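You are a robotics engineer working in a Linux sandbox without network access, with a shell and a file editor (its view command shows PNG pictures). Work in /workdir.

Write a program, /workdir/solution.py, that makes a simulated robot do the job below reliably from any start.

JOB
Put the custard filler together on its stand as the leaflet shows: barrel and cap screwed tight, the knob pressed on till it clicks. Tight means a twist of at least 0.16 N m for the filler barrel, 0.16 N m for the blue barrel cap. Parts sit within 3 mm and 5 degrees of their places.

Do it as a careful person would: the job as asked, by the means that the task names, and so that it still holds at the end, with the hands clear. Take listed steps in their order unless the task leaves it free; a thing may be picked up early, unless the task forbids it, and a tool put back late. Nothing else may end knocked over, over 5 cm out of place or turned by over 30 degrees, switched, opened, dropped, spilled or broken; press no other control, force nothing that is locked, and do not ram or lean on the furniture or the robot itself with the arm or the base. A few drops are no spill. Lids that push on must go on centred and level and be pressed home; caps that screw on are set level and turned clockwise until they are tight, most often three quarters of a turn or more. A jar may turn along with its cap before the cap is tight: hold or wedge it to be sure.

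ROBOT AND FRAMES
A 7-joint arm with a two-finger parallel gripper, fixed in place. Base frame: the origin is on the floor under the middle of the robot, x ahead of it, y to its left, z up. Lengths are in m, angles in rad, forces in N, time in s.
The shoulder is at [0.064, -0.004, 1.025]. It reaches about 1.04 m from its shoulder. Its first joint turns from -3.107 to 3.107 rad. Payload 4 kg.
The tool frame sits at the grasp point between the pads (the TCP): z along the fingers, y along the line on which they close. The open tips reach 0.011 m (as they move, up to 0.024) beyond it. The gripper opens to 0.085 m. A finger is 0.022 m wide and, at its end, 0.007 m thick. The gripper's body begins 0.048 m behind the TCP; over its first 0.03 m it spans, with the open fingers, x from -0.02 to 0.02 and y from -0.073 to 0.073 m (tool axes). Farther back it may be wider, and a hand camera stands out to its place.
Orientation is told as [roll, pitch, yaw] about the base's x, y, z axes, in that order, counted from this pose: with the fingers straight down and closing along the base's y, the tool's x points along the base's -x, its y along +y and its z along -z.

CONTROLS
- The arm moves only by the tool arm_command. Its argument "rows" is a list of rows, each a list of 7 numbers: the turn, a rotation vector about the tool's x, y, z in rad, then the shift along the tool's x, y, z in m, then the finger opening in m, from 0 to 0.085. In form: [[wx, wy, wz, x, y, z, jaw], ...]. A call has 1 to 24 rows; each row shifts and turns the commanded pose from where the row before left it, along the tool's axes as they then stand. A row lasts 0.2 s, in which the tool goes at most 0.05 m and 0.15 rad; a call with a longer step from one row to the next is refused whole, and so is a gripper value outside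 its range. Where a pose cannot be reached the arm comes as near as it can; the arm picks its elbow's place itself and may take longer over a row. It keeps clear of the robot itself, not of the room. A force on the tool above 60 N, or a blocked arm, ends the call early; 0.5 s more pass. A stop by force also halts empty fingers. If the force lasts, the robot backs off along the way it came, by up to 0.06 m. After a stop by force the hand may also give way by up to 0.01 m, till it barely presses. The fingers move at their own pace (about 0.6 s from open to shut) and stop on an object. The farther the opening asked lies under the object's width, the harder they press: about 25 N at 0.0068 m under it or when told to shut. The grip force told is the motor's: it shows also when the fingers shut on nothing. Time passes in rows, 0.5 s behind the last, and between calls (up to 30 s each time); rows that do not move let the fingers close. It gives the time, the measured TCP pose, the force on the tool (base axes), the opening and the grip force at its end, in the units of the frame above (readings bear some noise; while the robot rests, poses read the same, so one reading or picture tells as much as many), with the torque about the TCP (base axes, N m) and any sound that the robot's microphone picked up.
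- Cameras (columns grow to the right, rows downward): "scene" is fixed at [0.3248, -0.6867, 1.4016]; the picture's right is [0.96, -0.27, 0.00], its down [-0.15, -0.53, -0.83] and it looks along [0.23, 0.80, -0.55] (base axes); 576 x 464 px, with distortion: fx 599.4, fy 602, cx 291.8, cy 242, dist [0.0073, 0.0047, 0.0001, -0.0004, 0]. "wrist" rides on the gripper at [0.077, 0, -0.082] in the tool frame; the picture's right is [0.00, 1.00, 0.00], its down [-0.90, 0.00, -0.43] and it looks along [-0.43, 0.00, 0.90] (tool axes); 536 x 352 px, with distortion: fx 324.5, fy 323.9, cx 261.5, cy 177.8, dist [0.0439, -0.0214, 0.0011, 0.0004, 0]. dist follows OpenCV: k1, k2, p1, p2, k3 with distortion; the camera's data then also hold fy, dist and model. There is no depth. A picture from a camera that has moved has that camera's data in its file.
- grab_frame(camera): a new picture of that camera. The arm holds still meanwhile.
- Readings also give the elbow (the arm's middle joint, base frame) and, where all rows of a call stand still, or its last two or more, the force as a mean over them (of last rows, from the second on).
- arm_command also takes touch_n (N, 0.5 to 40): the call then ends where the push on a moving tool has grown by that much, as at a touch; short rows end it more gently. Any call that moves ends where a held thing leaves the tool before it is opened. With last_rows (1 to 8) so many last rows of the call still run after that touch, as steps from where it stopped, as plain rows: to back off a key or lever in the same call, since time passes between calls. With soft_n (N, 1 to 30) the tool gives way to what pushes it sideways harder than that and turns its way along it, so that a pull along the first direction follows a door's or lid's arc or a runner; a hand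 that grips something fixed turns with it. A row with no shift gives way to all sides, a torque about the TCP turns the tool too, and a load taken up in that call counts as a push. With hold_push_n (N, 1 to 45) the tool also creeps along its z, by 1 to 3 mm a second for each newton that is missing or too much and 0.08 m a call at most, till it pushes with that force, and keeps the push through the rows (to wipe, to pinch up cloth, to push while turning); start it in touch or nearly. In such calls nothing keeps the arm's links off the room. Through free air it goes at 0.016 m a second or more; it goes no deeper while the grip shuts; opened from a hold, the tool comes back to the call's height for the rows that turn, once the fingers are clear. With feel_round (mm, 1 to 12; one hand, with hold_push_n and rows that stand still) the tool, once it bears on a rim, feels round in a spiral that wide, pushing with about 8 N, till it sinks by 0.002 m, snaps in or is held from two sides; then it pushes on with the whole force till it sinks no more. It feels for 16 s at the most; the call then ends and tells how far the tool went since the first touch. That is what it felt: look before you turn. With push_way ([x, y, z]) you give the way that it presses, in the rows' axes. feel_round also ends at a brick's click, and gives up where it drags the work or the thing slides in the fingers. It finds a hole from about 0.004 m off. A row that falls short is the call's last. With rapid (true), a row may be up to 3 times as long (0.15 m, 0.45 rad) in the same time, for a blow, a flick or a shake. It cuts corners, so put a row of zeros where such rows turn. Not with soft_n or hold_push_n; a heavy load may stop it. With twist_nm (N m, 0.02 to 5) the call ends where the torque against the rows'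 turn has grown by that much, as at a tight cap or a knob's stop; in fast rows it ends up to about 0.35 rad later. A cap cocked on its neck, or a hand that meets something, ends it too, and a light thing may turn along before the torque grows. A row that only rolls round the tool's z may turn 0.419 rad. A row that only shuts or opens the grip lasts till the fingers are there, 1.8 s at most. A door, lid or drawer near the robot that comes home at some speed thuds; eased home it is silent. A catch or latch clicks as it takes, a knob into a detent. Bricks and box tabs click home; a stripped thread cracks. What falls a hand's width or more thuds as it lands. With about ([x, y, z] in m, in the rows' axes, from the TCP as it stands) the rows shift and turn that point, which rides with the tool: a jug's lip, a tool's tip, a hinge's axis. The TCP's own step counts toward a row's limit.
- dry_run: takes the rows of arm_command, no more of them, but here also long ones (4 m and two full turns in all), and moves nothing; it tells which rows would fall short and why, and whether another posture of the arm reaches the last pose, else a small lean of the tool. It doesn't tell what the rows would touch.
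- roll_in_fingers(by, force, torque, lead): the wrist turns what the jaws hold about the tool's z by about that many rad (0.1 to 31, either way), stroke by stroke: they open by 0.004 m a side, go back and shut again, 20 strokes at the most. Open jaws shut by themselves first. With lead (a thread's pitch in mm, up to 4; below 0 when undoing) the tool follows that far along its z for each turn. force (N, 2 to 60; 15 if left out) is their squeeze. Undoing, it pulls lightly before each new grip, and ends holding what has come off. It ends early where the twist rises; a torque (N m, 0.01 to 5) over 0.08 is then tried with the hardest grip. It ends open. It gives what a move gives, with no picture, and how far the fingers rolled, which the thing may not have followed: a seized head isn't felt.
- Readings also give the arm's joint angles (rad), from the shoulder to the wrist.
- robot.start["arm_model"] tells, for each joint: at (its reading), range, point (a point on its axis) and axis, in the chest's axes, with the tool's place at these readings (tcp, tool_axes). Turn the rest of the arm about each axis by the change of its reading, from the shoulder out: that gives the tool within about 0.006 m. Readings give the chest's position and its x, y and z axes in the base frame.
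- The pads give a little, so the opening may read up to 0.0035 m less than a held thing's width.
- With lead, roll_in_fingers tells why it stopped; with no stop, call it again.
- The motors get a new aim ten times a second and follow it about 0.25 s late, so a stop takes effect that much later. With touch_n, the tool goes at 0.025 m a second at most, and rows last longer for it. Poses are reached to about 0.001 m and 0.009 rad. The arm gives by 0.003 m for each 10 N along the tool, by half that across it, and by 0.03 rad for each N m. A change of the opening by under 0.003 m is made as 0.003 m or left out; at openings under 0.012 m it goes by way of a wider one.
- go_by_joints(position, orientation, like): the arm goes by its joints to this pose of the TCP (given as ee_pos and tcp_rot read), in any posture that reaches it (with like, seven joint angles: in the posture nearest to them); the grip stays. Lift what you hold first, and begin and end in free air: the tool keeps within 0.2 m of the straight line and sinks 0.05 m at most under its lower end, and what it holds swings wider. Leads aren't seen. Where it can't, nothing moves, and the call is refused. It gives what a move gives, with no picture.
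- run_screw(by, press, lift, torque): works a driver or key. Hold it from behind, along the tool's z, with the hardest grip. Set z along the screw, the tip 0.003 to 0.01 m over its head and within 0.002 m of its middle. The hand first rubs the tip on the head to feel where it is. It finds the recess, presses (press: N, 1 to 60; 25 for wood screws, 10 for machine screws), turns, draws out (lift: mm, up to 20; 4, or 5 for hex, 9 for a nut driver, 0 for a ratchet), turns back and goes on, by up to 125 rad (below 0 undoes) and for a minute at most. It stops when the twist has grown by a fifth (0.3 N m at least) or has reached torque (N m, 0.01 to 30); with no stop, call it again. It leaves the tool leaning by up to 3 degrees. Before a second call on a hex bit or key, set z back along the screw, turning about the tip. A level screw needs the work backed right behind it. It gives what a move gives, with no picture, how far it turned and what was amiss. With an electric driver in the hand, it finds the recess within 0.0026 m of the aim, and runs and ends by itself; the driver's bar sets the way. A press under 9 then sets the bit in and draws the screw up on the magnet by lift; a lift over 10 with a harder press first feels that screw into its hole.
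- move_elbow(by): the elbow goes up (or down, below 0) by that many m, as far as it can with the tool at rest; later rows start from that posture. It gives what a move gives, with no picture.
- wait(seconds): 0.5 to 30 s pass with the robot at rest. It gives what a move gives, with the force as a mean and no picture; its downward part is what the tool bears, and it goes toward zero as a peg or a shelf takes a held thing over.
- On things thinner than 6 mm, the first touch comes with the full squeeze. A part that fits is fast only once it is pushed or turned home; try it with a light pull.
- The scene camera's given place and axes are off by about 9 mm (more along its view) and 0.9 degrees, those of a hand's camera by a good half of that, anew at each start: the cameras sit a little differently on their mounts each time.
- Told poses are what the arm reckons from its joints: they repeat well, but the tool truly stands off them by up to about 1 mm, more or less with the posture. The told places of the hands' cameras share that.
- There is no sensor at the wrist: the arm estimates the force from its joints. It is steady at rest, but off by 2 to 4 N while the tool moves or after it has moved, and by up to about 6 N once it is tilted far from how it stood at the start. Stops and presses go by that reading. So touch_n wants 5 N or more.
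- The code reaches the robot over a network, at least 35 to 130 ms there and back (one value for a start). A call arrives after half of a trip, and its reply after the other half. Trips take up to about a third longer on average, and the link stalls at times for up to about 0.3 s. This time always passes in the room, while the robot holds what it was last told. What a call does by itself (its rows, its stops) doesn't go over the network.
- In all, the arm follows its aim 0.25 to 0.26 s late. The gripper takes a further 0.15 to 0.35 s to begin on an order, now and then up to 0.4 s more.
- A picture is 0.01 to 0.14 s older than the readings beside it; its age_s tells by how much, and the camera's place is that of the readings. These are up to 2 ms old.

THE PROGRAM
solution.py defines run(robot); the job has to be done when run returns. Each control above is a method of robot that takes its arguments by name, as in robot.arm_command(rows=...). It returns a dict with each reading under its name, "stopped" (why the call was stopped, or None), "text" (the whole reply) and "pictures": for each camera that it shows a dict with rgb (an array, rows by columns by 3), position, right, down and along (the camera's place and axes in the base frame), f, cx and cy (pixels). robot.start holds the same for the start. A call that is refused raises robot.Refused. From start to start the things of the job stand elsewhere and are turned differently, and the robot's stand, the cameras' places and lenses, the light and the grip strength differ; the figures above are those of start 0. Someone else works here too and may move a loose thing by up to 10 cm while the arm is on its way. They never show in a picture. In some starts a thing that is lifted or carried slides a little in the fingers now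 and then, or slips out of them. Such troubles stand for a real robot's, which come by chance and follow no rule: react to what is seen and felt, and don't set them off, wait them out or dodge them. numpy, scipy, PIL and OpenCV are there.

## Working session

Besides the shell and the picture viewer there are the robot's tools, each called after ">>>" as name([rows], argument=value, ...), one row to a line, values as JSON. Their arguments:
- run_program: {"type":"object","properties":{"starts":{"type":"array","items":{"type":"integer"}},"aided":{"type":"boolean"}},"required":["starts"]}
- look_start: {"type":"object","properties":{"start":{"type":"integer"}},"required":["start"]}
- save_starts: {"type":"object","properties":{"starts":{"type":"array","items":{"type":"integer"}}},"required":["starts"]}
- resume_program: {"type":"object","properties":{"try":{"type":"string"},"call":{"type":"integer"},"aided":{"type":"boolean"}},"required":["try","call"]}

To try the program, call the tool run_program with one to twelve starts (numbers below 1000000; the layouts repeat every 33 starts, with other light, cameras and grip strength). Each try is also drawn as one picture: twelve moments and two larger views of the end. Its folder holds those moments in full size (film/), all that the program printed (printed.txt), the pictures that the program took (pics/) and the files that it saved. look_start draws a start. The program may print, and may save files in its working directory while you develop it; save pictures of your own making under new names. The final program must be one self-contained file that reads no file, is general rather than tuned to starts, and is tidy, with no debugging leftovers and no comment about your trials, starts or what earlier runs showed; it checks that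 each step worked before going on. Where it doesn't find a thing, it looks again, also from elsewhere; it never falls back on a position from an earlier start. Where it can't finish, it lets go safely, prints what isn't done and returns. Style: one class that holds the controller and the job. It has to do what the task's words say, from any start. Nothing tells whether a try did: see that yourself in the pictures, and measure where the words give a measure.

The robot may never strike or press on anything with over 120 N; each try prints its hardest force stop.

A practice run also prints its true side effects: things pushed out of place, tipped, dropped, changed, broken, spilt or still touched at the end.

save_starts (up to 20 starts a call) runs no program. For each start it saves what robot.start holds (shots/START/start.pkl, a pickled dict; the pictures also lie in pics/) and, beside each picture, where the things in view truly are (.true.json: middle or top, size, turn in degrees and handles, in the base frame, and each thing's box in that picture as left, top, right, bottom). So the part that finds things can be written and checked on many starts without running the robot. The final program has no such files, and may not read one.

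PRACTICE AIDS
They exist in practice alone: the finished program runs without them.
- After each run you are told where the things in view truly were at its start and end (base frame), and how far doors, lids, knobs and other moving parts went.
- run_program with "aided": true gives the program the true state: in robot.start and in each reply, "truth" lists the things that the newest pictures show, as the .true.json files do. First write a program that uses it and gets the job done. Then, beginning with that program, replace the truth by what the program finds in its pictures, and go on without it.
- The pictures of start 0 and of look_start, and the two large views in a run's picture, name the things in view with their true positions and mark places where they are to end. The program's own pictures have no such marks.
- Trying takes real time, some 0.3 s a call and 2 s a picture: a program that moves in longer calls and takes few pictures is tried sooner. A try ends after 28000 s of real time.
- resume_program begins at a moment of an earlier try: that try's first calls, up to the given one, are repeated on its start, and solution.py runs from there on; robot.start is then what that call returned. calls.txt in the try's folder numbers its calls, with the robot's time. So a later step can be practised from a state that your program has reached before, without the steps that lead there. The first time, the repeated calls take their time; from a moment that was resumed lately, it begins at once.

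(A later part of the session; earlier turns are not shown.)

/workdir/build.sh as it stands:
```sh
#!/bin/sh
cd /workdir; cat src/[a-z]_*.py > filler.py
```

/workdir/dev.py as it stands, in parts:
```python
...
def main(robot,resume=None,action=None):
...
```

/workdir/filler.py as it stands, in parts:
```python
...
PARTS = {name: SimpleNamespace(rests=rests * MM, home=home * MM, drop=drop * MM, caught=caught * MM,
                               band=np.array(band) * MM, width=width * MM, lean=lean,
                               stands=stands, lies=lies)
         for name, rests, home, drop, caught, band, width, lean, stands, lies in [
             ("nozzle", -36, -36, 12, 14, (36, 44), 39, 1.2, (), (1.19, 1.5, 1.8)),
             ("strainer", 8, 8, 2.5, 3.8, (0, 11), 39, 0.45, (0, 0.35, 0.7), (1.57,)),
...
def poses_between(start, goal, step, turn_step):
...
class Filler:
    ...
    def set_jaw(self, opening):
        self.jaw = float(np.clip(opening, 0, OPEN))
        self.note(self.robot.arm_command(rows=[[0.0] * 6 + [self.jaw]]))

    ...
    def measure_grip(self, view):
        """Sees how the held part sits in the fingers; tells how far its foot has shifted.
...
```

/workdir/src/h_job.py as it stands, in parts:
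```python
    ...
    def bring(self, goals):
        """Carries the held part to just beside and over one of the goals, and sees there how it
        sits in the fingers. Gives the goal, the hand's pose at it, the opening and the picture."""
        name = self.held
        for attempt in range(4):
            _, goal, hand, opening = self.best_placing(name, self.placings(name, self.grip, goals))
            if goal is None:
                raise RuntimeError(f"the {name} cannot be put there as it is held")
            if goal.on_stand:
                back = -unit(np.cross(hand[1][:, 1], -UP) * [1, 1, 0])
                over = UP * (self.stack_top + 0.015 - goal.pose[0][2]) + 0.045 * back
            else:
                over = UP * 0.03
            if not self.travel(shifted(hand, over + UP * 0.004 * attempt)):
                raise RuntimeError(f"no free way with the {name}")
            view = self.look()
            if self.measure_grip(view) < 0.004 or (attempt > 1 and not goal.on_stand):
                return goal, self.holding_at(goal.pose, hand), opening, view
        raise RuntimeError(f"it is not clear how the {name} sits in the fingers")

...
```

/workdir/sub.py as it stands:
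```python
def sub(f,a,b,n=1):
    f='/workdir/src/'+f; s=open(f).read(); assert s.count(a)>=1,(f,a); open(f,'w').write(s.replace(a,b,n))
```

```bash
cd /workdir && grep -n -B14 -A8 "not clear how" runs/027_start158/log.txt | cut -c1-220; echo ------; grep -B8 -A8 "fingers missed" runs/027_start193/log.txt | cut -c1-220; echo -----; grep -B8 -A6 "Setback" runs/027_start171/log.txt | cut -c1-200
```

```text
46-235 t386   reach bar d[-0.1 -0.   0. ] 0.0d s0.49
47-262 t484   twist 0.32 16 calls
48-264 t487 screwed 0.31666666666666665
49-273 t498 check barrel -0.7 ['bar d[ 0.5  0.1 -0.7] 0.0d s0.45', 'bar d[ 0.5  0.1 -4.6] 0.0d s0.44', 'bar d[ 0.7  0.7 -2. ] 0.0d s0.29', 'bar d[-0.  -0.1  0.1] 0.3d s0.46'] ([0.68, -0.07, 0.923], 0)
50-The barrel is tight: it stood a twist of 0.32 N m.
51-273 t498 ===== piston
52-285 t512   search pis 0.9mm,0d 0.75 s0.75 3.7s 3
53-285 t512 located pis 0.5mm,0d
54-285 t512 grip piston goals 1 lean 8 tilt 8 head -100 foot [-15.031   0.    113.588] open 34 1.0s
55-292 t528   reach pis d[ 0.2 -0.4  0. ] 0.0d s0.69
56-301 t538   held ['pis d[-0.9  1.8 -4.5] 0.8d s0.57'] 5.9 pis 0.7mm,0d
57-307 t546   held ['pis d[-0.2 -0.1  0. ] 0.6d s0.61'] 5.9 pis 5.1mm,0d !!
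58-311 t551   held ['pis d[-0.6  1.1 -2.6] 0.3d s0.55'] 5.9 pis 0.4mm,1d
59-316 t558   held ['pis d[-0.2  0.   0.7] 0.3d s0.61'] 5.9 pis 5.5mm,0d !!
60:Setback: it is not clear how the piston sits in the fingers.
61-316 t558 free hand piston
62-322 t567   held ['pis d[-1.8  2.7 -7.6] 1.0d s0.56'] 12.7 pis 5.2mm,4d !!
63-327 t570   held ['pis d[-0.5  0.9 -1.2] 0.3d s0.62'] 0.1 pis 5.4mm,-6d !!
64-363 t616   stand bar d[-0.1 -0.1  0. ] 0.0d s0.48 [ 0.5 -0.5]
65-379 t643   stand bar d[-0.1 -0.   0. ] 0.0d s0.46 [ 0.4 -0.5]
66-379 t643 found pis 1.1mm,0d, cap 1.3mm,1d, col 2.7mm,-3d, kno 1.2mm,2d board [ 0.68  -0.072] 0.0 0.0 stand [ 0.68  -0.071]
67-379 t643 ===== piston
68-387 t655 check piston None ['pis d[ 0.8  2.2 -2.8] 0.0d s0.23', 'pis d[ 0.8  2.4 -6.4] 0.0d s0.20', 'pis d[ 0.4  1.6 -0.6] 0.0d s0.17', 'pis d[-0.1  0.3  0.2] 0.2d s0.24'] ([0.609, 0.094, 0.869], 0)
------
116 t200   stand nec d[-0.2 -0.1  0. ] 0.0d s0.66 [-0.2  0.2]
120 t208   lower nozzle True [ 0.3 -0.3  3.9] 2 calls
131 t222 check nozzle 0.9 ['noz d[0.5 0.1 0.9] 0.0d s0.69', 'noz d[ 0.5  0.1 -3.6] 0.0d s0.68', 'noz d[-0.4  0.8 -2.1] 0.0d s0.34', 'noz d[-0.1  0.1 -0. ] 0.4d s0.69'] ([0.58, 0.03, 0.875], 0)
131 t222 ===== strainer
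143 t236   search str 1.1mm,0d 0.90 s0.69 2.6s 3
143 t236 located str 0.8mm,0d
143 t236 grip strainer goals 1 lean 0 tilt 0 head -80 foot [ 0.     0.    24.754] open 61 0.6s
150 t252   reach str d[0.2 0.4 0. ] 0.0d s0.78
Setback: the fingers missed the strainer.
153 t256 free hand None
186 t296   stand noz d[-0.2 -0.   0. ] 0.0d s0.74 [-0.1  0.2]
186 t296 found str 1.3mm,1d, bar 1.4mm,0d, pis 1.9mm,0d, cap 1.0mm,-0d, col 0.6mm,1d, kno 0.6mm,1d board [0.58  0.032] 0.0 0.0 stand [0.58 0.03]
186 t296 ===== strainer
198 t324   search str 1.5mm,1d 0.89 s0.69 2.9s 3
198 t324 located str 1.0mm,0d
198 t324 grip strainer goals 1 lean 0 tilt 0 head 70 foot [ 0.     0.    24.754] open 61 1.0s
204 t336   reach str d[-0.2 -0.4  0. ] 0.0d s0.76
-----
0 t0 free hand None
32 t42   stand nec d[-2.5 -3.   0. ] 0.0d s0.57 [-0.5  0.1]
32 t42 found noz 1.5mm,2d, str 1.4mm,-0d, bar 1.9mm,0d, pis 1.0mm,0d, cap 2.1mm,3d, col 0.6mm,1d, kno 0.4mm,1d board [ 0.682 -0.022] 0.0 0.0 stand [ 0.679 -0.02 ]
44 t86   search bar 1.5mm,1d 0.83 s0.70 6.6s 3
44 t86   search noz 1.2mm,1d 0.81 s0.68 4.5s 3
44 t86 located bar 1.5mm,1d
44 t86 grip barrel goals 4 lean 55 tilt 37 head 159 foot [-37.408  -0.     41.192] open 72 6.4s
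49 t98   reach bar d[ 0.4 -0.1  0. ] 0.0d s0.08
Setback: the barrel is no longer where it was.
49 t98 free hand None
82 t141   stand nec d[-0.2  0.1  0. ] 0.0d s0.54 [-0.7  0.1]
98 t173   stand nec d[ 0.2 -0.   0. ] 0.0d s0.60 [-0.5  0.1]
98 t173 found noz 1.5mm,3d, str 1.6mm,-0d, bar 2.1mm,0d, pis 0.5mm,0d, cap 4.9mm,4d !!, col 0.6mm,0d, kno 0.5mm,1d board [ 0.68 -0.02] 0.0 0.0 stand [ 0.68 -0.02]
110 t188   search bar 1.6mm,0d 0.84 s0.72 10.2s 3
110 t188   search noz 1.2mm,1d 0.85 s0.70 7.3s 3
--
127 t227   held ['bar d[ 0.3  0.2 -1.3] 0.5d s0.58'] 6.3 bar 1.5mm,0d
132 t236   held ['bar d[ 0.3 -0.2  0.3] 1.0d s0.63'] 0.2 bar 1.2mm,0d
136 t244 ===== nozzle
149 t258   search noz 1.5mm,1d 0.81 s0.80 4.5s 3
149 t258 located noz 0.9mm,0d
149 t258 grip nozzle goals 1 lean 0 tilt 0 head -90 foot [ 0.     0.    53.754] open 61 0.7s
156 t274   reach noz d[ 0.2 -0.6  0. ] 0.0d s0.79
   ! 159 stopped in row 5: the held thing left the tool; the commanded pose is now the measured one
Setback: the nozzle slipped out of the fingers.
159 t279 free hand None
191 t318   stand nec d[-0.3  0.2  0. ] 0.0d s0.51 [-0.7  0.3]
207 t350   stand nec d[ 0.2 -0.1  0. ] 0.0d s0.58 [-0.5  0.2]
207 t350 found noz 2.1mm,2d, str 1.7mm,-1d, bar 0.6mm,0d, pis 0.6mm,0d, cap 4.9mm,4d !!, col 0.5mm,1d, kno 0.5mm,1d board [ 0.682 -0.022] 0.0 0.0 stand [ 0.679 -0.02 ]
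207 t350 ===== nozzle
219 t365   search noz 1.7mm,0d 0.80 s0.78 3.2s 3
--
278 t447   lower strainer True [ 0.4  0.2 -0.3] 2 calls
289 t460 check strainer -0.5 ['str d[ 0.1 -0.4 -0.5] 0.0d s0.72', 'str d[ 0.1 -0.4 -5. ] 0.0d s0.69', 'str d[ 0.  -0.2  0.9] 0.0d s0.31', 'str d[ 0.  -0.  -0.1] 1.2d s0.70'] ([0.68, -0.02, 0.899], 0)
289 t460 ===== barrel
301 t473   search bar 1.2mm,0d 0.69 s0.56 4.3s 3
301 t473   search pis 1.3mm,0d 0.64 s0.28 1.3s 3
301 t473 located bar 0.7mm,0d
301 t473 grip barrel goals 1 lean 0 tilt 0 head -120 foot [ 0.     0.    87.999] open 72 0.4s
307 t486   reach bar d[-0.2 -0.3  0. ] 0.0d s0.48
Setback: the barrel slipped out of the fingers.
310 t489 free hand None
342 t529   stand str d[-0.3 -0.2  0. ] 0.0d s0.70 [-0.7 -0.4]
342 t529 found bar 0.8mm,0d, pis 0.7mm,0d, cap 5.1mm,3d !!, col 0.9mm,1d, kno 0.4mm,1d board [ 0.68 -0.02] 0.0 0.0 stand [ 0.679 -0.02 ]
342 t529 ===== barrel
354 t556   search bar 1.1mm,0d 0.69 s0.54 5.0s 3
354 t556   search pis 1.0mm,0d 0.64 s0.25 1.6s 3
```

```bash
cd /workdir && python - <<'E'
from sub import sub
sub('h_job.py','''            if self.measure_grip(view) < 0.004 or (attempt > 1 and not goal.on_stand):
''','''            doubt = 0.004 if attempt < 2 else 0.008 if goal.on_stand else np.inf
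            if self.measure_grip(view) <= doubt:
''')
E
./build.sh; grep -l "crack" runs/*/calls.log | head; grep -l Traceback runs/02*/log.txt; for f in runs/01[5-9]_*/calls.log runs/021_*/calls.log runs/027_*/calls.log; do grep -H "left the tool" $f | sed -E 's/ r=\[.*J=\[[^]]*\]//' | cut -c6-150; done; grep -h -o "heard: [a-z ,]*" runs/02*/calls.log | sort | uniq -c
```

```text
runs/023_start69/log.txt
runs/023_start76/log.txt
016_start11/calls.log:76 arm_ {'rows': 5} t=129.3 p=[0.4185, -0.1087, 0.9018] r=[-0.004, -0.002, 1.047] F=[-1.7, 0.6, -2.2] T=[-0.01, -0.3, -0.04
016_start11/calls.log:311 arm_ {'rows': 5} t=540.0 p=[0.4189, 0.1336, 0.9703] r=[-0.002, 0.002, 1.745] F=[-1.2, 0.3, -2.5] T=[0.08, -0.29, -0.01]
016_start11/calls.log:592 arm_ {'rows': 24} t=1004.6 p=[0.4893, -0.104, 0.9438] r=[0.002, -0.002, 2.098] F=[-0.6, -0.3, -2.8] T=[0.03, -0.05, -0.
016_start11/calls.log:715 arm_ {'rows': 24} t=1183.8 p=[0.5011, -0.1953, 0.9233] r=[0.0, 0.0, 1.459] F=[-1.8, 0.4, -1.9] T=[0.06, -0.36, 0.04] o=
016_start15/calls.log:153 arm_ {'rows': 13} t=240.4 p=[0.7154, 0.2427, 0.8891] r=[-0.068, 0.154, 2.456] F=[0.3, -0.9, 0.3] T=[0.33, 0.05, -0.02] 
016_start26/calls.log:70 arm_ {'rows': 5} t=119.6 p=[0.5887, 0.1804, 0.9118] r=[-0.004, 0.0, 1.571] F=[-0.5, -0.6, -0.6] T=[0.05, 0.25, -0.09] o=
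016_start7/calls.log:72 arm_ {'rows': 3} t=135.1 p=[0.714, 0.0234, 0.9744] r=[0.002, 0.145, 1.92] F=[1.0, 0.9, -2.0] T=[-0.15, -0.07, 0.13] o=0.0
016_start7/calls.log:1260 arm_ {'rows': 5} t=1919.6 p=[0.7482, 0.2226, 0.9424] r=[0.002, 0.283, 2.798] F=[0.7, -1.7, 0.1] T=[0.44, -0.09, 0.18] o
016_start7/calls.log:2003 arm_ {'rows': 5} t=3073.4 p=[0.7461, 0.2191, 0.9435] r=[-0.002, 0.281, 2.793] F=[1.4, 0.4, 0.1] T=[0.03, 0.05, 0.02] o=
018_start0/calls.log:3320 arm_ {'rows': 9} t=877.9 p=[0.6316, 0.0863, 0.9412] r=[0.039, 0.199, -1.953] F=[1.2, 0.0, 1.6] T=[0.05, 0.23, 0.07] o=0
018_start1/calls.log:591 arm_ {'rows': 24} t=1047.1 p=[0.5335, -0.2309, 0.875] r=[-0.621, -0.463, 1.136] F=[-1.2, -0.7, 2.1] T=[-0.05, 0.08, 0.2]
018_start7/calls.log:196 arm_ {'rows': 5} t=331.2 p=[0.712, 0.0909, 0.9112] r=[-0.005, 0.139, 1.569] F=[0.3, 1.0, -1.5] T=[-0.19, -0.31, -0.04] o
021_start63/calls.log:419 arm_ {'rows': 21} t=764.2 p=[0.4448, -0.2561, 0.9185] stopped in row 21: the held thing left the tool; the commanded po
021_start64/calls.log:133 arm_ {'rows': 5} t=237.0 p=[0.517, 0.0726, 0.8831] stopped in row 5: the held thing left the tool; the commanded pose i
027_start147/calls.log:357 arm_ {'rows': 24} t=647.1 p=[0.6152, 0.0783, 0.9098] stopped in row 4: the held thing left the tool; the commanded pos
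027_start158/calls.log:456 arm_ {'rows': 5} t=760.6 p=[0.5639, -0.0373, 0.8802] stopped in row 5: the held thing left the tool; the commanded pos
027_start171/calls.log:159 arm_ {'rows': 5} t=279.1 p=[0.6455, 0.1243, 0.9123] stopped in row 5: the held thing left the tool; the commanded pose
027_start184/calls.log:137 arm_ {'rows': 21} t=239.3 p=[0.6005, 0.0927, 0.8978] stopped in row 4: the held thing left the tool; the commanded pos
     28 heard: snap
      7 heard: snap 
      4 heard: thud
```

```bash
cd /workdir && grep -h -A12 Traceback runs/023_start69/log.txt runs/023_start76/log.txt | tail -4; grep -h "Error" runs/023_start69/log.txt runs/023_start76/log.txt
cat > faults.py <<'E'
import dev, numpy as np
from filler import *
class Faulty(dev.Dev):
    """two parts are let fall at a random point of their way to the stand"""
    def __init__(s,robot):
        super().__init__(robot); s.frng=np.random.default_rng(int(robot.start['pictures']['scene']['rgb'].sum()))
        s.victims=[list(PARTS)[k] for k in s.frng.permutation(7)[:2]]; print('victims',s.victims)
    def move(s,goal,step=0.04,**guard):
        if s.held in s.victims and not guard and np.linalg.norm((goal[0]-s.aim[0])[:2])>0.03:
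            name=s.held; s.victims.remove(name); poses=poses_between(s.aim,goal,0.005,0.02); k=int(len(poses)*s.frng.uniform(0.1,1))
            super().move(poses[k],step); print('FAULT drop',name,k,len(poses),s.aim[0]); s.set_jaw(PARTS[name].width+0.014)
        return super().move(goal,step,**guard)
dev.Dev=Faulty
E
cat > solution.py <<'E'
import sys; sys.path.insert(0,'/workdir')
import dev, faults
def run(robot): dev.main(robot)
E
```

```text
                                                                     ~~~~~~~~~~~~~~^^^^^^
  File "/workdir/filler.py", line 1797, in fit_on
    self.fetch(name)
    ~~~~~~~~~~^^^^^^
    if s.last.get('time_s',0)>s.limit: raise KeyError('dev time limit')
KeyError: 'dev time limit'
    if s.last.get('time_s',0)>s.limit: raise KeyError('dev time limit')
KeyError: 'dev time limit'
```

>>> run_program(starts=[199,201,202,205,207,208,211,213,214,218,222,228], aided=true)

```text
start 199: the program ran to its end; ended at 1211 s after 664 calls; force stops 0; side effects: none; picture: runs/028_start199/film.png
truly, at the start (base frame, m): brass nozzle middle [0.576, -0.084, 0.833], turned -120.0 degrees; green strainer middle [0.662, 0.066, 0.813], turned -175.0 degrees; piston rod middle [0.659, -0.288, 0.869], turned 158.0 degrees; red stop collar middle [0.53, -0.211, 0.813], turned -91.0 degrees; filler barrel middle [0.761, 0.204, 0.833], turned -70.0 degrees; blue barrel cap middle [0.646, 0.152, 0.817], turned -112.0 degrees; black push knob middle [0.65, -0.213, 0.823], turned -38.0 degrees; filler stand middle [0.68, -0.07, 0.847], turned -90.0 degrees; yellow prep board middle [0.68, -0.07, 0.823], turned -90.0 degrees
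truly, at the end (base frame, m): green strainer middle [0.681, -0.07, 0.899], turned -66.0 degrees; piston rod middle [0.681, -0.07, 0.969], turned -62.0 degrees; red stop collar middle [0.681, -0.071, 0.995], turned 95.0 degrees; filler barrel middle [0.68, -0.07, 0.923], turned -19.0 degrees; blue barrel cap middle [0.68, -0.07, 0.969], turned 46.0 degrees; black push knob middle [0.681, -0.07, 1.034], turned 47.0 degrees; filler stand middle [0.68, -0.07, 0.847], turned -90.0 degrees; yellow prep board middle [0.68, -0.07, 0.823], turned -90.0 degrees

start 201: the program ran to its end; ended at 1150 s after 667 calls; force stops 0; side effects: none; picture: runs/028_start201/film.png
truly, at the start (base frame, m): brass nozzle middle [0.435, 0.188, 0.814], turned 171.0 degrees; green strainer middle [0.588, 0.148, 0.813], turned 127.0 degrees; piston rod middle [0.569, -0.199, 0.869], turned 158.0 degrees; red stop collar middle [0.462, 0.097, 0.824], turned -177.0 degrees; filler barrel middle [0.479, 0.037, 0.833], turned -98.0 degrees; blue barrel cap middle [0.592, 0.247, 0.817], turned 162.0 degrees; black push knob middle [0.645, -0.199, 0.823], turned 105.0 degrees; filler stand middle [0.58, 0.03, 0.847], turned -90.0 degrees; yellow prep board middle [0.58, 0.03, 0.823], turned -90.0 degrees; empty sachet middle [0.652, 0.41, 0.8], its own corners [[0.627, 0.451, 0.8], [0.63, 0.368, 0.8], [0.676, 0.371, 0.8], [0.674, 0.452, 0.8]], 100% lying open
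truly, at the end (base frame, m): brass nozzle middle [0.581, 0.03, 0.875], turned -60.0 degrees; green strainer middle [0.581, 0.029, 0.899], turned 157.0 degrees; piston rod middle [0.58, 0.029, 0.969], turned -16.0 degrees; red stop collar middle [0.58, 0.03, 0.995], turned -17.0 degrees; filler barrel middle [0.58, 0.03, 0.923], turned 31.0 degrees; blue barrel cap middle [0.58, 0.03, 0.969], turned -50.0 degrees; black push knob middle [0.58, 0.029, 1.034], turned -65.0 degrees; filler stand middle [0.58, 0.03, 0.847], turned -91.0 degrees; yellow prep board middle [0.58, 0.03, 0.823], turned -90.0 degrees

start 202: the program ran to its end; ended at 1637 s after 946 calls; force stops 0; side effects: none; picture: runs/028_start202/film.png
truly, at the start (base frame, m): brass nozzle middle [0.633, 0.151, 0.833], turned 98.0 degrees; green strainer middle [0.45, 0.11, 0.811], turned -71.0 degrees; piston rod middle [0.467, 0.038, 0.869], turned -152.0 degrees; red stop collar middle [0.528, -0.291, 0.824], turned 40.0 degrees; filler barrel middle [0.621, 0.219, 0.833], turned -88.0 degrees; blue barrel cap middle [0.461, -0.095, 0.817], turned 25.0 degrees; black push knob middle [0.513, -0.225, 0.823], turned 16.0 degrees; filler stand middle [0.58, -0.02, 0.847], turned -90.0 degrees; yellow prep board middle [0.58, -0.02, 0.823], turned -90.0 degrees
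truly, at the end (base frame, m): brass nozzle middle [0.581, -0.02, 0.875], turned 104.0 degrees; green strainer middle [0.582, -0.02, 0.899], turned -130.0 degrees; piston rod middle [0.581, -0.02, 0.969], turned -125.0 degrees; red stop collar middle [0.581, -0.02, 0.995], turned 98.0 degrees; filler barrel middle [0.581, -0.02, 0.923], turned -42.0 degrees; blue barrel cap middle [0.581, -0.02, 0.969], turned 57.0 degrees; black push knob middle [0.581, -0.02, 1.034], turned 83.0 degrees; filler stand middle [0.581, -0.02, 0.847], turned -90.0 degrees; yellow prep board middle [0.581, -0.02, 0.823], turned -90.0 degrees

start 205: the program ran to its end; ended at 2030 s after 1191 calls; force stops 0; side effects: filler knob on the floor; picture: runs/028_start205/film.png
truly, at the start (base frame, m): brass nozzle middle [0.712, 0.09, 0.833], turned -102.0 degrees; green strainer middle [0.62, 0.046, 0.813], turned -139.0 degrees; piston rod middle [0.622, -0.097, 0.869], turned 119.0 degrees; red stop collar middle [0.632, -0.252, 0.824], turned 78.0 degrees; filler barrel middle [0.763, 0.179, 0.833], turned -82.0 degrees; blue barrel cap middle [0.644, 0.203, 0.817], turned 7.0 degrees; black push knob middle [0.699, -0.224, 0.823], turned 61.0 degrees
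truly, at the end (base frame, m): brass nozzle middle [0.73, -0.02, 0.875], turned -95.0 degrees; green strainer middle [0.73, -0.021, 0.899], turned 21.0 degrees; piston rod middle [0.73, -0.021, 0.969], turned -169.0 degrees; red stop collar middle [0.73, -0.02, 0.995], turned -112.0 degrees; filler barrel middle [0.73, -0.02, 0.923], turned 151.0 degrees; blue barrel cap middle [0.73, -0.02, 0.97], turned 53.0 degrees; filler stand middle [0.73, -0.02, 0.847], turned -90.0 degrees

start 207: the program ran to its end; ended at 1819 s after 1040 calls; force stops 0; side effects: filler piston on the floor; picture: runs/028_start207/film.png
truly, at the start (base frame, m): brass nozzle middle [0.565, -0.034, 0.833], turned -126.0 degrees; green strainer middle [0.565, 0.133, 0.813], turned -129.0 degrees; piston rod middle [0.659, -0.116, 0.869], turned 24.0 degrees; red stop collar middle [0.732, -0.102, 0.824], turned 179.0 degrees; filler barrel middle [0.599, 0.226, 0.833], turned -42.0 degrees; blue barrel cap middle [0.634, 0.313, 0.817], turned -128.0 degrees; black push knob middle [0.644, -0.227, 0.823], turned -100.0 degrees; filler stand middle [0.68, 0.03, 0.847], turned -90.0 degrees
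truly, at the end (base frame, m): brass nozzle middle [0.68, 0.03, 0.875], turned -97.0 degrees; green strainer middle [0.68, 0.03, 0.899], turned 31.0 degrees; red stop collar middle [0.732, -0.102, 0.824], turned 179.0 degrees; filler barrel middle [0.68, 0.03, 0.923], turned 17.0 degrees; blue barrel cap middle [0.634, 0.314, 0.817], turned -128.0 degrees; black push knob middle [0.644, -0.227, 0.823], turned -100.0 degrees; filler stand middle [0.68, 0.03, 0.847], turned -90.0 degrees; yellow prep board middle [0.68, 0.03, 0.823], turned -90.0 degrees

start 208: the program ran to its end; ended at 1428 s after 844 calls; force stops 0; side effects: none; picture: runs/028_start208/film.png
truly, at the start (base frame, m): brass nozzle middle [0.563, 0.114, 0.833], turned 170.0 degrees; green strainer middle [0.52, 0.005, 0.813], turned -96.0 degrees; piston rod middle [0.62, -0.396, 0.813], turned 40.0 degrees; red stop collar middle [0.644, -0.207, 0.824], turned 149.0 degrees; filler barrel middle [0.671, 0.168, 0.833], turned -39.0 degrees; blue barrel cap middle [0.518, 0.189, 0.817], turned 4.0 degrees; black push knob middle [0.578, -0.143, 0.823], turned 165.0 degrees; filler stand middle [0.63, -0.02, 0.847], turned -90.0 degrees; yellow prep board middle [0.63, -0.02, 0.823], turned -90.0 degrees
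truly, at the end (base frame, m): brass nozzle middle [0.63, -0.02, 0.875], turned -152.0 degrees; green strainer middle [0.63, -0.02, 0.899], turned -66.0 degrees; piston rod middle [0.631, -0.02, 0.969], turned 71.0 degrees; red stop collar middle [0.63, -0.02, 0.995], turned -161.0 degrees; filler barrel middle [0.63, -0.02, 0.923], turned 160.0 degrees; blue barrel cap middle [0.63, -0.02, 0.969], turned -176.0 degrees; black push knob middle [0.631, -0.02, 1.034], turned -145.0 degrees; filler stand middle [0.63, -0.02, 0.847], turned -90.0 degrees; yellow prep board middle [0.63, -0.02, 0.823], turned -90.0 degrees

start 211: the program ran to its end; ended at 1231 s after 738 calls; force stops 0; side effects: none; picture: runs/028_start211/film.png
truly, at the start (base frame, m): brass nozzle middle [0.511, 0.196, 0.833], turned -75.0 degrees; green strainer middle [0.713, 0.224, 0.813], turned -105.0 degrees; piston rod middle [0.657, -0.145, 0.869], turned -54.0 degrees; red stop collar middle [0.715, -0.247, 0.824], turned 47.0 degrees; filler barrel middle [0.519, 0.11, 0.833], turned -68.0 degrees; blue barrel cap middle [0.603, 0.134, 0.817], turned -36.0 degrees; black push knob middle [0.52, -0.208, 0.823], turned -101.0 degrees; filler stand middle [0.63, -0.02, 0.847], turned -90.0 degrees; yellow prep board middle [0.63, -0.02, 0.823], turned -90.0 degrees
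truly, at the end (base frame, m): brass nozzle middle [0.631, -0.021, 0.875], turned -62.0 degrees; green strainer middle [0.632, -0.021, 0.899], turned -135.0 degrees; piston rod middle [0.631, -0.021, 0.969], turned -14.0 degrees; red stop collar middle [0.631, -0.02, 0.995], turned 103.0 degrees; filler barrel middle [0.631, -0.02, 0.923], turned -59.0 degrees; blue barrel cap middle [0.631, -0.02, 0.969], turned -26.0 degrees; black push knob middle [0.631, -0.021, 1.034], turned -76.0 degrees; filler stand middle [0.631, -0.02, 0.847], turned -90.0 degrees; yellow prep board middle [0.63, -0.02, 0.823], turned -90.0 degrees

start 213: the program ran to its end; ended at 1197 s after 710 calls; force stops 0; side effects: none; picture: runs/028_start213/film.png
truly, at the start (base frame, m): brass nozzle middle [0.698, 0.24, 0.833], turned 162.0 degrees; green strainer middle [0.634, 0.244, 0.813], turned -100.0 degrees; piston rod middle [0.74, -0.159, 0.869], turned -113.0 degrees; red stop collar middle [0.589, -0.196, 0.813], turned -91.0 degrees; filler barrel middle [0.813, 0.25, 0.833], turned -93.0 degrees; blue barrel cap middle [0.603, 0.092, 0.816], turned 104.0 degrees; black push knob middle [0.639, -0.12, 0.823], turned 95.0 degrees
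truly, at the end (base frame, m): brass nozzle middle [0.73, -0.02, 0.875], turned 139.0 degrees; green strainer middle [0.731, -0.02, 0.899], turned -89.0 degrees; piston rod middle [0.73, -0.02, 0.969], turned -82.0 degrees; red stop collar middle [0.73, -0.02, 0.995], turned 145.0 degrees; filler barrel middle [0.73, -0.02, 0.923], turned 171.0 degrees; blue barrel cap middle [0.73, -0.02, 0.969], turned -115.0 degrees; black push knob middle [0.73, -0.02, 1.034], turned -135.0 degrees; filler stand middle [0.73, -0.02, 0.847], turned -90.0 degrees

start 214: the program ran to its end; ended at 396 s after 236 calls; force stops 0; side effects: filler strainer is still touched; picture: runs/028_start214/film.png
truly, at the start (base frame, m): brass nozzle middle [0.622, -0.162, 0.833], turned -4.0 degrees; green strainer middle [0.563, 0.271, 0.811], turned -142.0 degrees; piston rod middle [0.473, -0.207, 0.869], turned -86.0 degrees; red stop collar middle [0.668, -0.27, 0.824], turned -178.0 degrees; filler barrel middle [0.66, 0.23, 0.833], turned -143.0 degrees; blue barrel cap middle [0.457, 0.038, 0.817], turned -25.0 degrees; black push knob middle [0.549, -0.141, 0.823], turned 88.0 degrees
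truly, at the end (base frame, m): brass nozzle middle [0.58, -0.02, 0.875], turned -7.0 degrees; green strainer middle [0.565, 0.023, 0.925], turned 54.0 degrees; piston rod middle [0.473, -0.207, 0.869], turned -86.0 degrees; red stop collar middle [0.668, -0.27, 0.824], turned -178.0 degrees; filler barrel middle [0.512, 0.126, 0.857], turned -115.0 degrees; blue barrel cap middle [0.456, 0.038, 0.817], turned -25.0 degrees; black push knob middle [0.549, -0.141, 0.823], turned 88.0 degrees; filler stand middle [0.58, -0.02, 0.847], turned -90.0 degrees; yellow prep board middle [0.58, -0.02, 0.823], turned -90.0 degrees; filler leaflet middle [0.815, -0.02, 0.933], turned -90.0 degrees; cracker sandwich middle [0.772, 0.298, 0.836], turned -180.0 degrees; cracker sandwich middle [0.772, 0.298, 0.815], turned 179.0 degrees; empty sachet middle [0.652, 0.36, 0.8], its own corners [[0.627, 0.401, 0.8], [0.63, 0.318, 0.8], [0.675, 0.321, 0.8], [0.674, 0.402, 0.8]], 100% lying open; cracker sandwich middle [0.776, 0.349, 0.858], turned 89.0 degrees; cracker sandwich middle [0.837, 0.302, 0.858], turned 90.0 degrees; cracker sandwich middle [0.837, 0.298, 0.836], turned -91.0 degrees

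start 218: the program ran to its end; ended at 1228 s after 682 calls; force stops 0; side effects: none; picture: runs/028_start218/film.png
truly, at the start (base frame, m): brass nozzle middle [0.733, 0.357, 0.833], turned -33.0 degrees; green strainer middle [0.659, 0.194, 0.813], turned -59.0 degrees; piston rod middle [0.575, -0.152, 0.869], turned 78.0 degrees; red stop collar middle [0.68, -0.193, 0.824], turned -169.0 degrees; filler barrel middle [0.562, 0.16, 0.833], turned -34.0 degrees; blue barrel cap middle [0.568, 0.346, 0.815], turned -161.0 degrees; black push knob middle [0.547, -0.066, 0.82], turned -48.0 degrees
truly, at the end (base frame, m): green strainer middle [0.682, 0.079, 0.899], turned -179.0 degrees; piston rod middle [0.681, 0.079, 0.969], turned 158.0 degrees; red stop collar middle [0.681, 0.079, 0.995], turned -82.0 degrees; filler barrel middle [0.681, 0.08, 0.923], turned 161.0 degrees; blue barrel cap middle [0.681, 0.08, 0.969], turned 8.0 degrees; black push knob middle [0.681, 0.079, 1.034], turned 96.0 degrees; filler stand middle [0.681, 0.08, 0.847], turned -90.0 degrees; yellow prep board middle [0.68, 0.08, 0.823], turned -90.0 degrees

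start 222: the program ran to its end; ended at 1157 s after 641 calls; force stops 0; side effects: none; picture: runs/028_start222/film.png
truly, at the start (base frame, m): brass nozzle middle [0.63, 0.16, 0.836], turned -90.0 degrees; green strainer middle [0.486, 0.187, 0.813], turned 148.0 degrees; piston rod middle [0.638, -0.167, 0.869], turned 45.0 degrees; red stop collar middle [0.573, -0.105, 0.824], turned -103.0 degrees; filler barrel middle [0.58, 0.25, 0.833], turned -168.0 degrees; blue barrel cap middle [0.47, 0.024, 0.817], turned 137.0 degrees; black push knob middle [0.661, -0.246, 0.823], turned -97.0 degrees
truly, at the end (base frame, m): brass nozzle middle [0.58, 0.03, 0.875], turned -11.0 degrees; green strainer middle [0.58, 0.03, 0.899], turned -53.0 degrees; piston rod middle [0.581, 0.03, 0.969], turned -127.0 degrees; red stop collar middle [0.581, 0.03, 0.995], turned 85.0 degrees; filler barrel middle [0.58, 0.03, 0.923], turned 56.0 degrees; blue barrel cap middle [0.58, 0.03, 0.969], turned -79.0 degrees; black push knob middle [0.581, 0.03, 1.034], turned 23.0 degrees; filler stand middle [0.58, 0.03, 0.847], turned -90.0 degrees; yellow prep board middle [0.58, 0.03, 0.823], turned -90.0 degrees

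start 228: the program ran to its end; ended at 1115 s after 651 calls; force stops 0; side effects: none; picture: runs/028_start228/film.png
truly, at the start (base frame, m): brass nozzle middle [0.439, -0.072, 0.833], turned 104.0 degrees; green strainer middle [0.418, -0.171, 0.813], turned -131.0 degrees; piston rod middle [0.506, -0.262, 0.869], turned 69.0 degrees; red stop collar middle [0.38, -0.314, 0.813], turned -91.0 degrees; filler barrel middle [0.601, 0.124, 0.833], turned -99.0 degrees; blue barrel cap middle [0.403, 0.118, 0.816], turned -20.0 degrees; black push knob middle [0.494, -0.334, 0.823], turned 83.0 degrees; filler stand middle [0.53, -0.12, 0.847], turned -90.0 degrees; yellow prep board middle [0.53, -0.12, 0.823], turned -90.0 degrees
truly, at the end (base frame, m): piston rod middle [0.53, -0.12, 0.969], turned 119.0 degrees; red stop collar middle [0.53, -0.12, 0.995], turned 88.0 degrees; filler barrel middle [0.531, -0.12, 0.923], turned 150.0 degrees; blue barrel cap middle [0.531, -0.12, 0.969], turned -100.0 degrees; black push knob middle [0.53, -0.12, 1.034], turned 143.0 degrees; filler stand middle [0.531, -0.12, 0.847], turned -90.0 degrees; yellow prep board middle [0.53, -0.12, 0.823], turned -90.0 degrees; filler leaflet middle [0.765, -0.12, 0.933], turned -90.0 degrees
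```

```bash
cd /workdir; for r in runs/028_*; do echo "== $r"; grep -h "Setback\|Error\|FAULT\|put together\|Not done\|victims" $r/log.txt | cut -c1-110 | uniq -c; done; tail -30 runs/028_start214/log.txt | cut -c1-220
```

```text
== runs/028_start199
      1 victims ['piston', 'barrel']
      1 FAULT drop barrel 27 63 [0.704 0.046 0.994]
      1 Setback: the barrel slipped out of the fingers.
      1 FAULT drop piston 19 58 [ 0.658 -0.2    1.067]
      1 Setback: the piston slipped out of the fingers.
      1 The filler is put together.
== runs/028_start201
      1 victims ['nozzle', 'barrel']
      1 FAULT drop barrel 124 126 [ 0.489 -0.129  0.871]
      1 Setback: the barrel slipped out of the fingers.
      1 FAULT drop nozzle 56 103 [0.499 0.082 0.944]
      1 Setback: the nozzle slipped out of the fingers.
      1 Setback: the cap is no longer where it was.
      1 The filler is put together.
== runs/028_start202
      1 victims ['nozzle', 'piston']
      1 Setback: the barrel slipped out of the fingers.
      1 Setback: the nozzle slipped out of the fingers.
      1 FAULT drop nozzle 105 157 [0.554 0.014 0.972]
      1 Setback: the nozzle slipped out of the fingers.
      1 FAULT drop piston 6 41 [0.484 0.036 1.003]
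      2 Setback: the piston slipped out of the fingers.
      1 The filler is put together.
== runs/028_start205
      1 victims ['cap', 'knob']
      1 FAULT drop cap 14 57 [0.66  0.158 0.937]
      1 Setback: the cap slipped out of the fingers.
      1 FAULT drop knob 120 139 [ 0.689 -0.069  1.054]
      1 Setback: the knob slipped out of the fingers.
     13 Setback: the knob is not where it seemed to be.
      1 Not done: knob.
== runs/028_start207
      1 victims ['nozzle', 'piston']
      1 FAULT drop nozzle 89 158 [ 0.622 -0.022  0.948]
      1 Setback: the nozzle slipped out of the fingers.
      1 Setback: the barrel is no longer where it was.
      1 FAULT drop piston 144 163 [ 0.657 -0.02   1.106]
      1 Setback: the piston slipped out of the fingers.
      4 Setback: the piston is not where it seemed to be.
      1 Setback: no place to look from.
      6 Setback: the piston is not where it seemed to be.
      1 Setback: the piston is no longer where it was.
      1 Not done: piston, cap, collar, knob.
== runs/028_start208
      1 victims ['nozzle', 'cap']
      1 Setback: the nozzle is no longer where it was.
      1 FAULT drop nozzle 14 102 [0.637 0.109 0.924]
      1 Setback: the nozzle slipped out of the fingers.
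      1 Setback: no way to grip the nozzle.
      1 FAULT drop cap 41 57 [0.589 0.066 1.034]
      1 Setback: the cap slipped out of the fingers.
      1 The filler is put together.
== runs/028_start211
      1 victims ['knob', 'collar']
      1 Setback: the barrel is no longer where it was.
      1 FAULT drop collar 12 80 [ 0.699 -0.201  0.93 ]
      1 Setback: the collar slipped out of the fingers.
      1 FAULT drop knob 55 66 [ 0.601 -0.013  1.095]
      1 Setback: the knob slipped out of the fingers.
      1 The filler is put together.
== runs/028_start213
      1 victims ['cap', 'barrel']
      1 FAULT drop barrel 37 112 [0.75  0.066 0.939]
      1 Setback: the barrel slipped out of the fingers.
      1 FAULT drop cap 164 176 [0.699 0.026 1.076]
      1 Setback: the cap slipped out of the fingers.
      1 The filler is put together.
== runs/028_start214
      1 victims ['nozzle', 'collar']
      1 FAULT drop nozzle 29 44 [ 0.582 -0.037  0.975]
      1 Setback: the nozzle slipped out of the fingers.
     17 Setback: the strainer cannot be put there as it is held.
      1 Not done: strainer, barrel, piston, cap, collar, knob.
== runs/028_start218
      1 victims ['collar', 'knob']
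      1 Setback: the nozzle slipped out of the fingers.
      1 FAULT drop collar 29 77 [ 0.672 -0.071  0.99 ]
      1 Setback: the collar slipped out of the fingers.
      1 Setback: the knob is not where it seemed to be.
      1 FAULT drop knob 18 50 [0.571 0.006 0.954]
      1 Setback: the knob slipped out of the fingers.
      1 The filler is put together.
== runs/028_start222
      1 victims ['cap', 'strainer']
      1 FAULT drop strainer 49 132 [0.515 0.111 0.924]
      1 Setback: the strainer slipped out of the fingers.
      1 FAULT drop cap 42 117 [0.504 0.011 0.995]
      1 Setback: the cap slipped out of the fingers.
      1 The filler is put together.
== runs/028_start228
      1 victims ['collar', 'strainer']
      1 FAULT drop strainer 14 36 [ 0.46  -0.131  0.928]
      1 Setback: the strainer slipped out of the fingers.
      1 FAULT drop collar 100 205 [ 0.399 -0.294  0.872]
      1 Setback: the collar slipped out of the fingers.
      1 The filler is put together.
236 t396 free hand strainer
Setback: the strainer cannot be put there as it is held.
236 t396 free hand strainer
Setback: the strainer cannot be put there as it is held.
236 t396 free hand strainer
Setback: the strainer cannot be put there as it is held.
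236 t396 free hand strainer
Setback: the strainer cannot be put there as it is held.
236 t396 free hand strainer
Setback: the strainer cannot be put there as it is held.
236 t396 free hand strainer
Setback: the strainer cannot be put there as it is held.
236 t396 free hand strainer
Setback: the strainer cannot be put there as it is held.
236 t396 free hand strainer
Setback: the strainer cannot be put there as it is held.
236 t396 free hand strainer
Setback: the strainer cannot be put there as it is held.
236 t396 free hand strainer
Setback: the strainer cannot be put there as it is held.
236 t396 free hand strainer
Setback: the strainer cannot be put there as it is held.
236 t396 free hand strainer
Setback: the strainer cannot be put there as it is held.
236 t396 free hand strainer
Setback: the strainer cannot be put there as it is held.
236 t396 free hand strainer
Setback: the strainer cannot be put there as it is held.
Not done: strainer, barrel, piston, cap, collar, knob.
real 804 s, cpu 100 s
```

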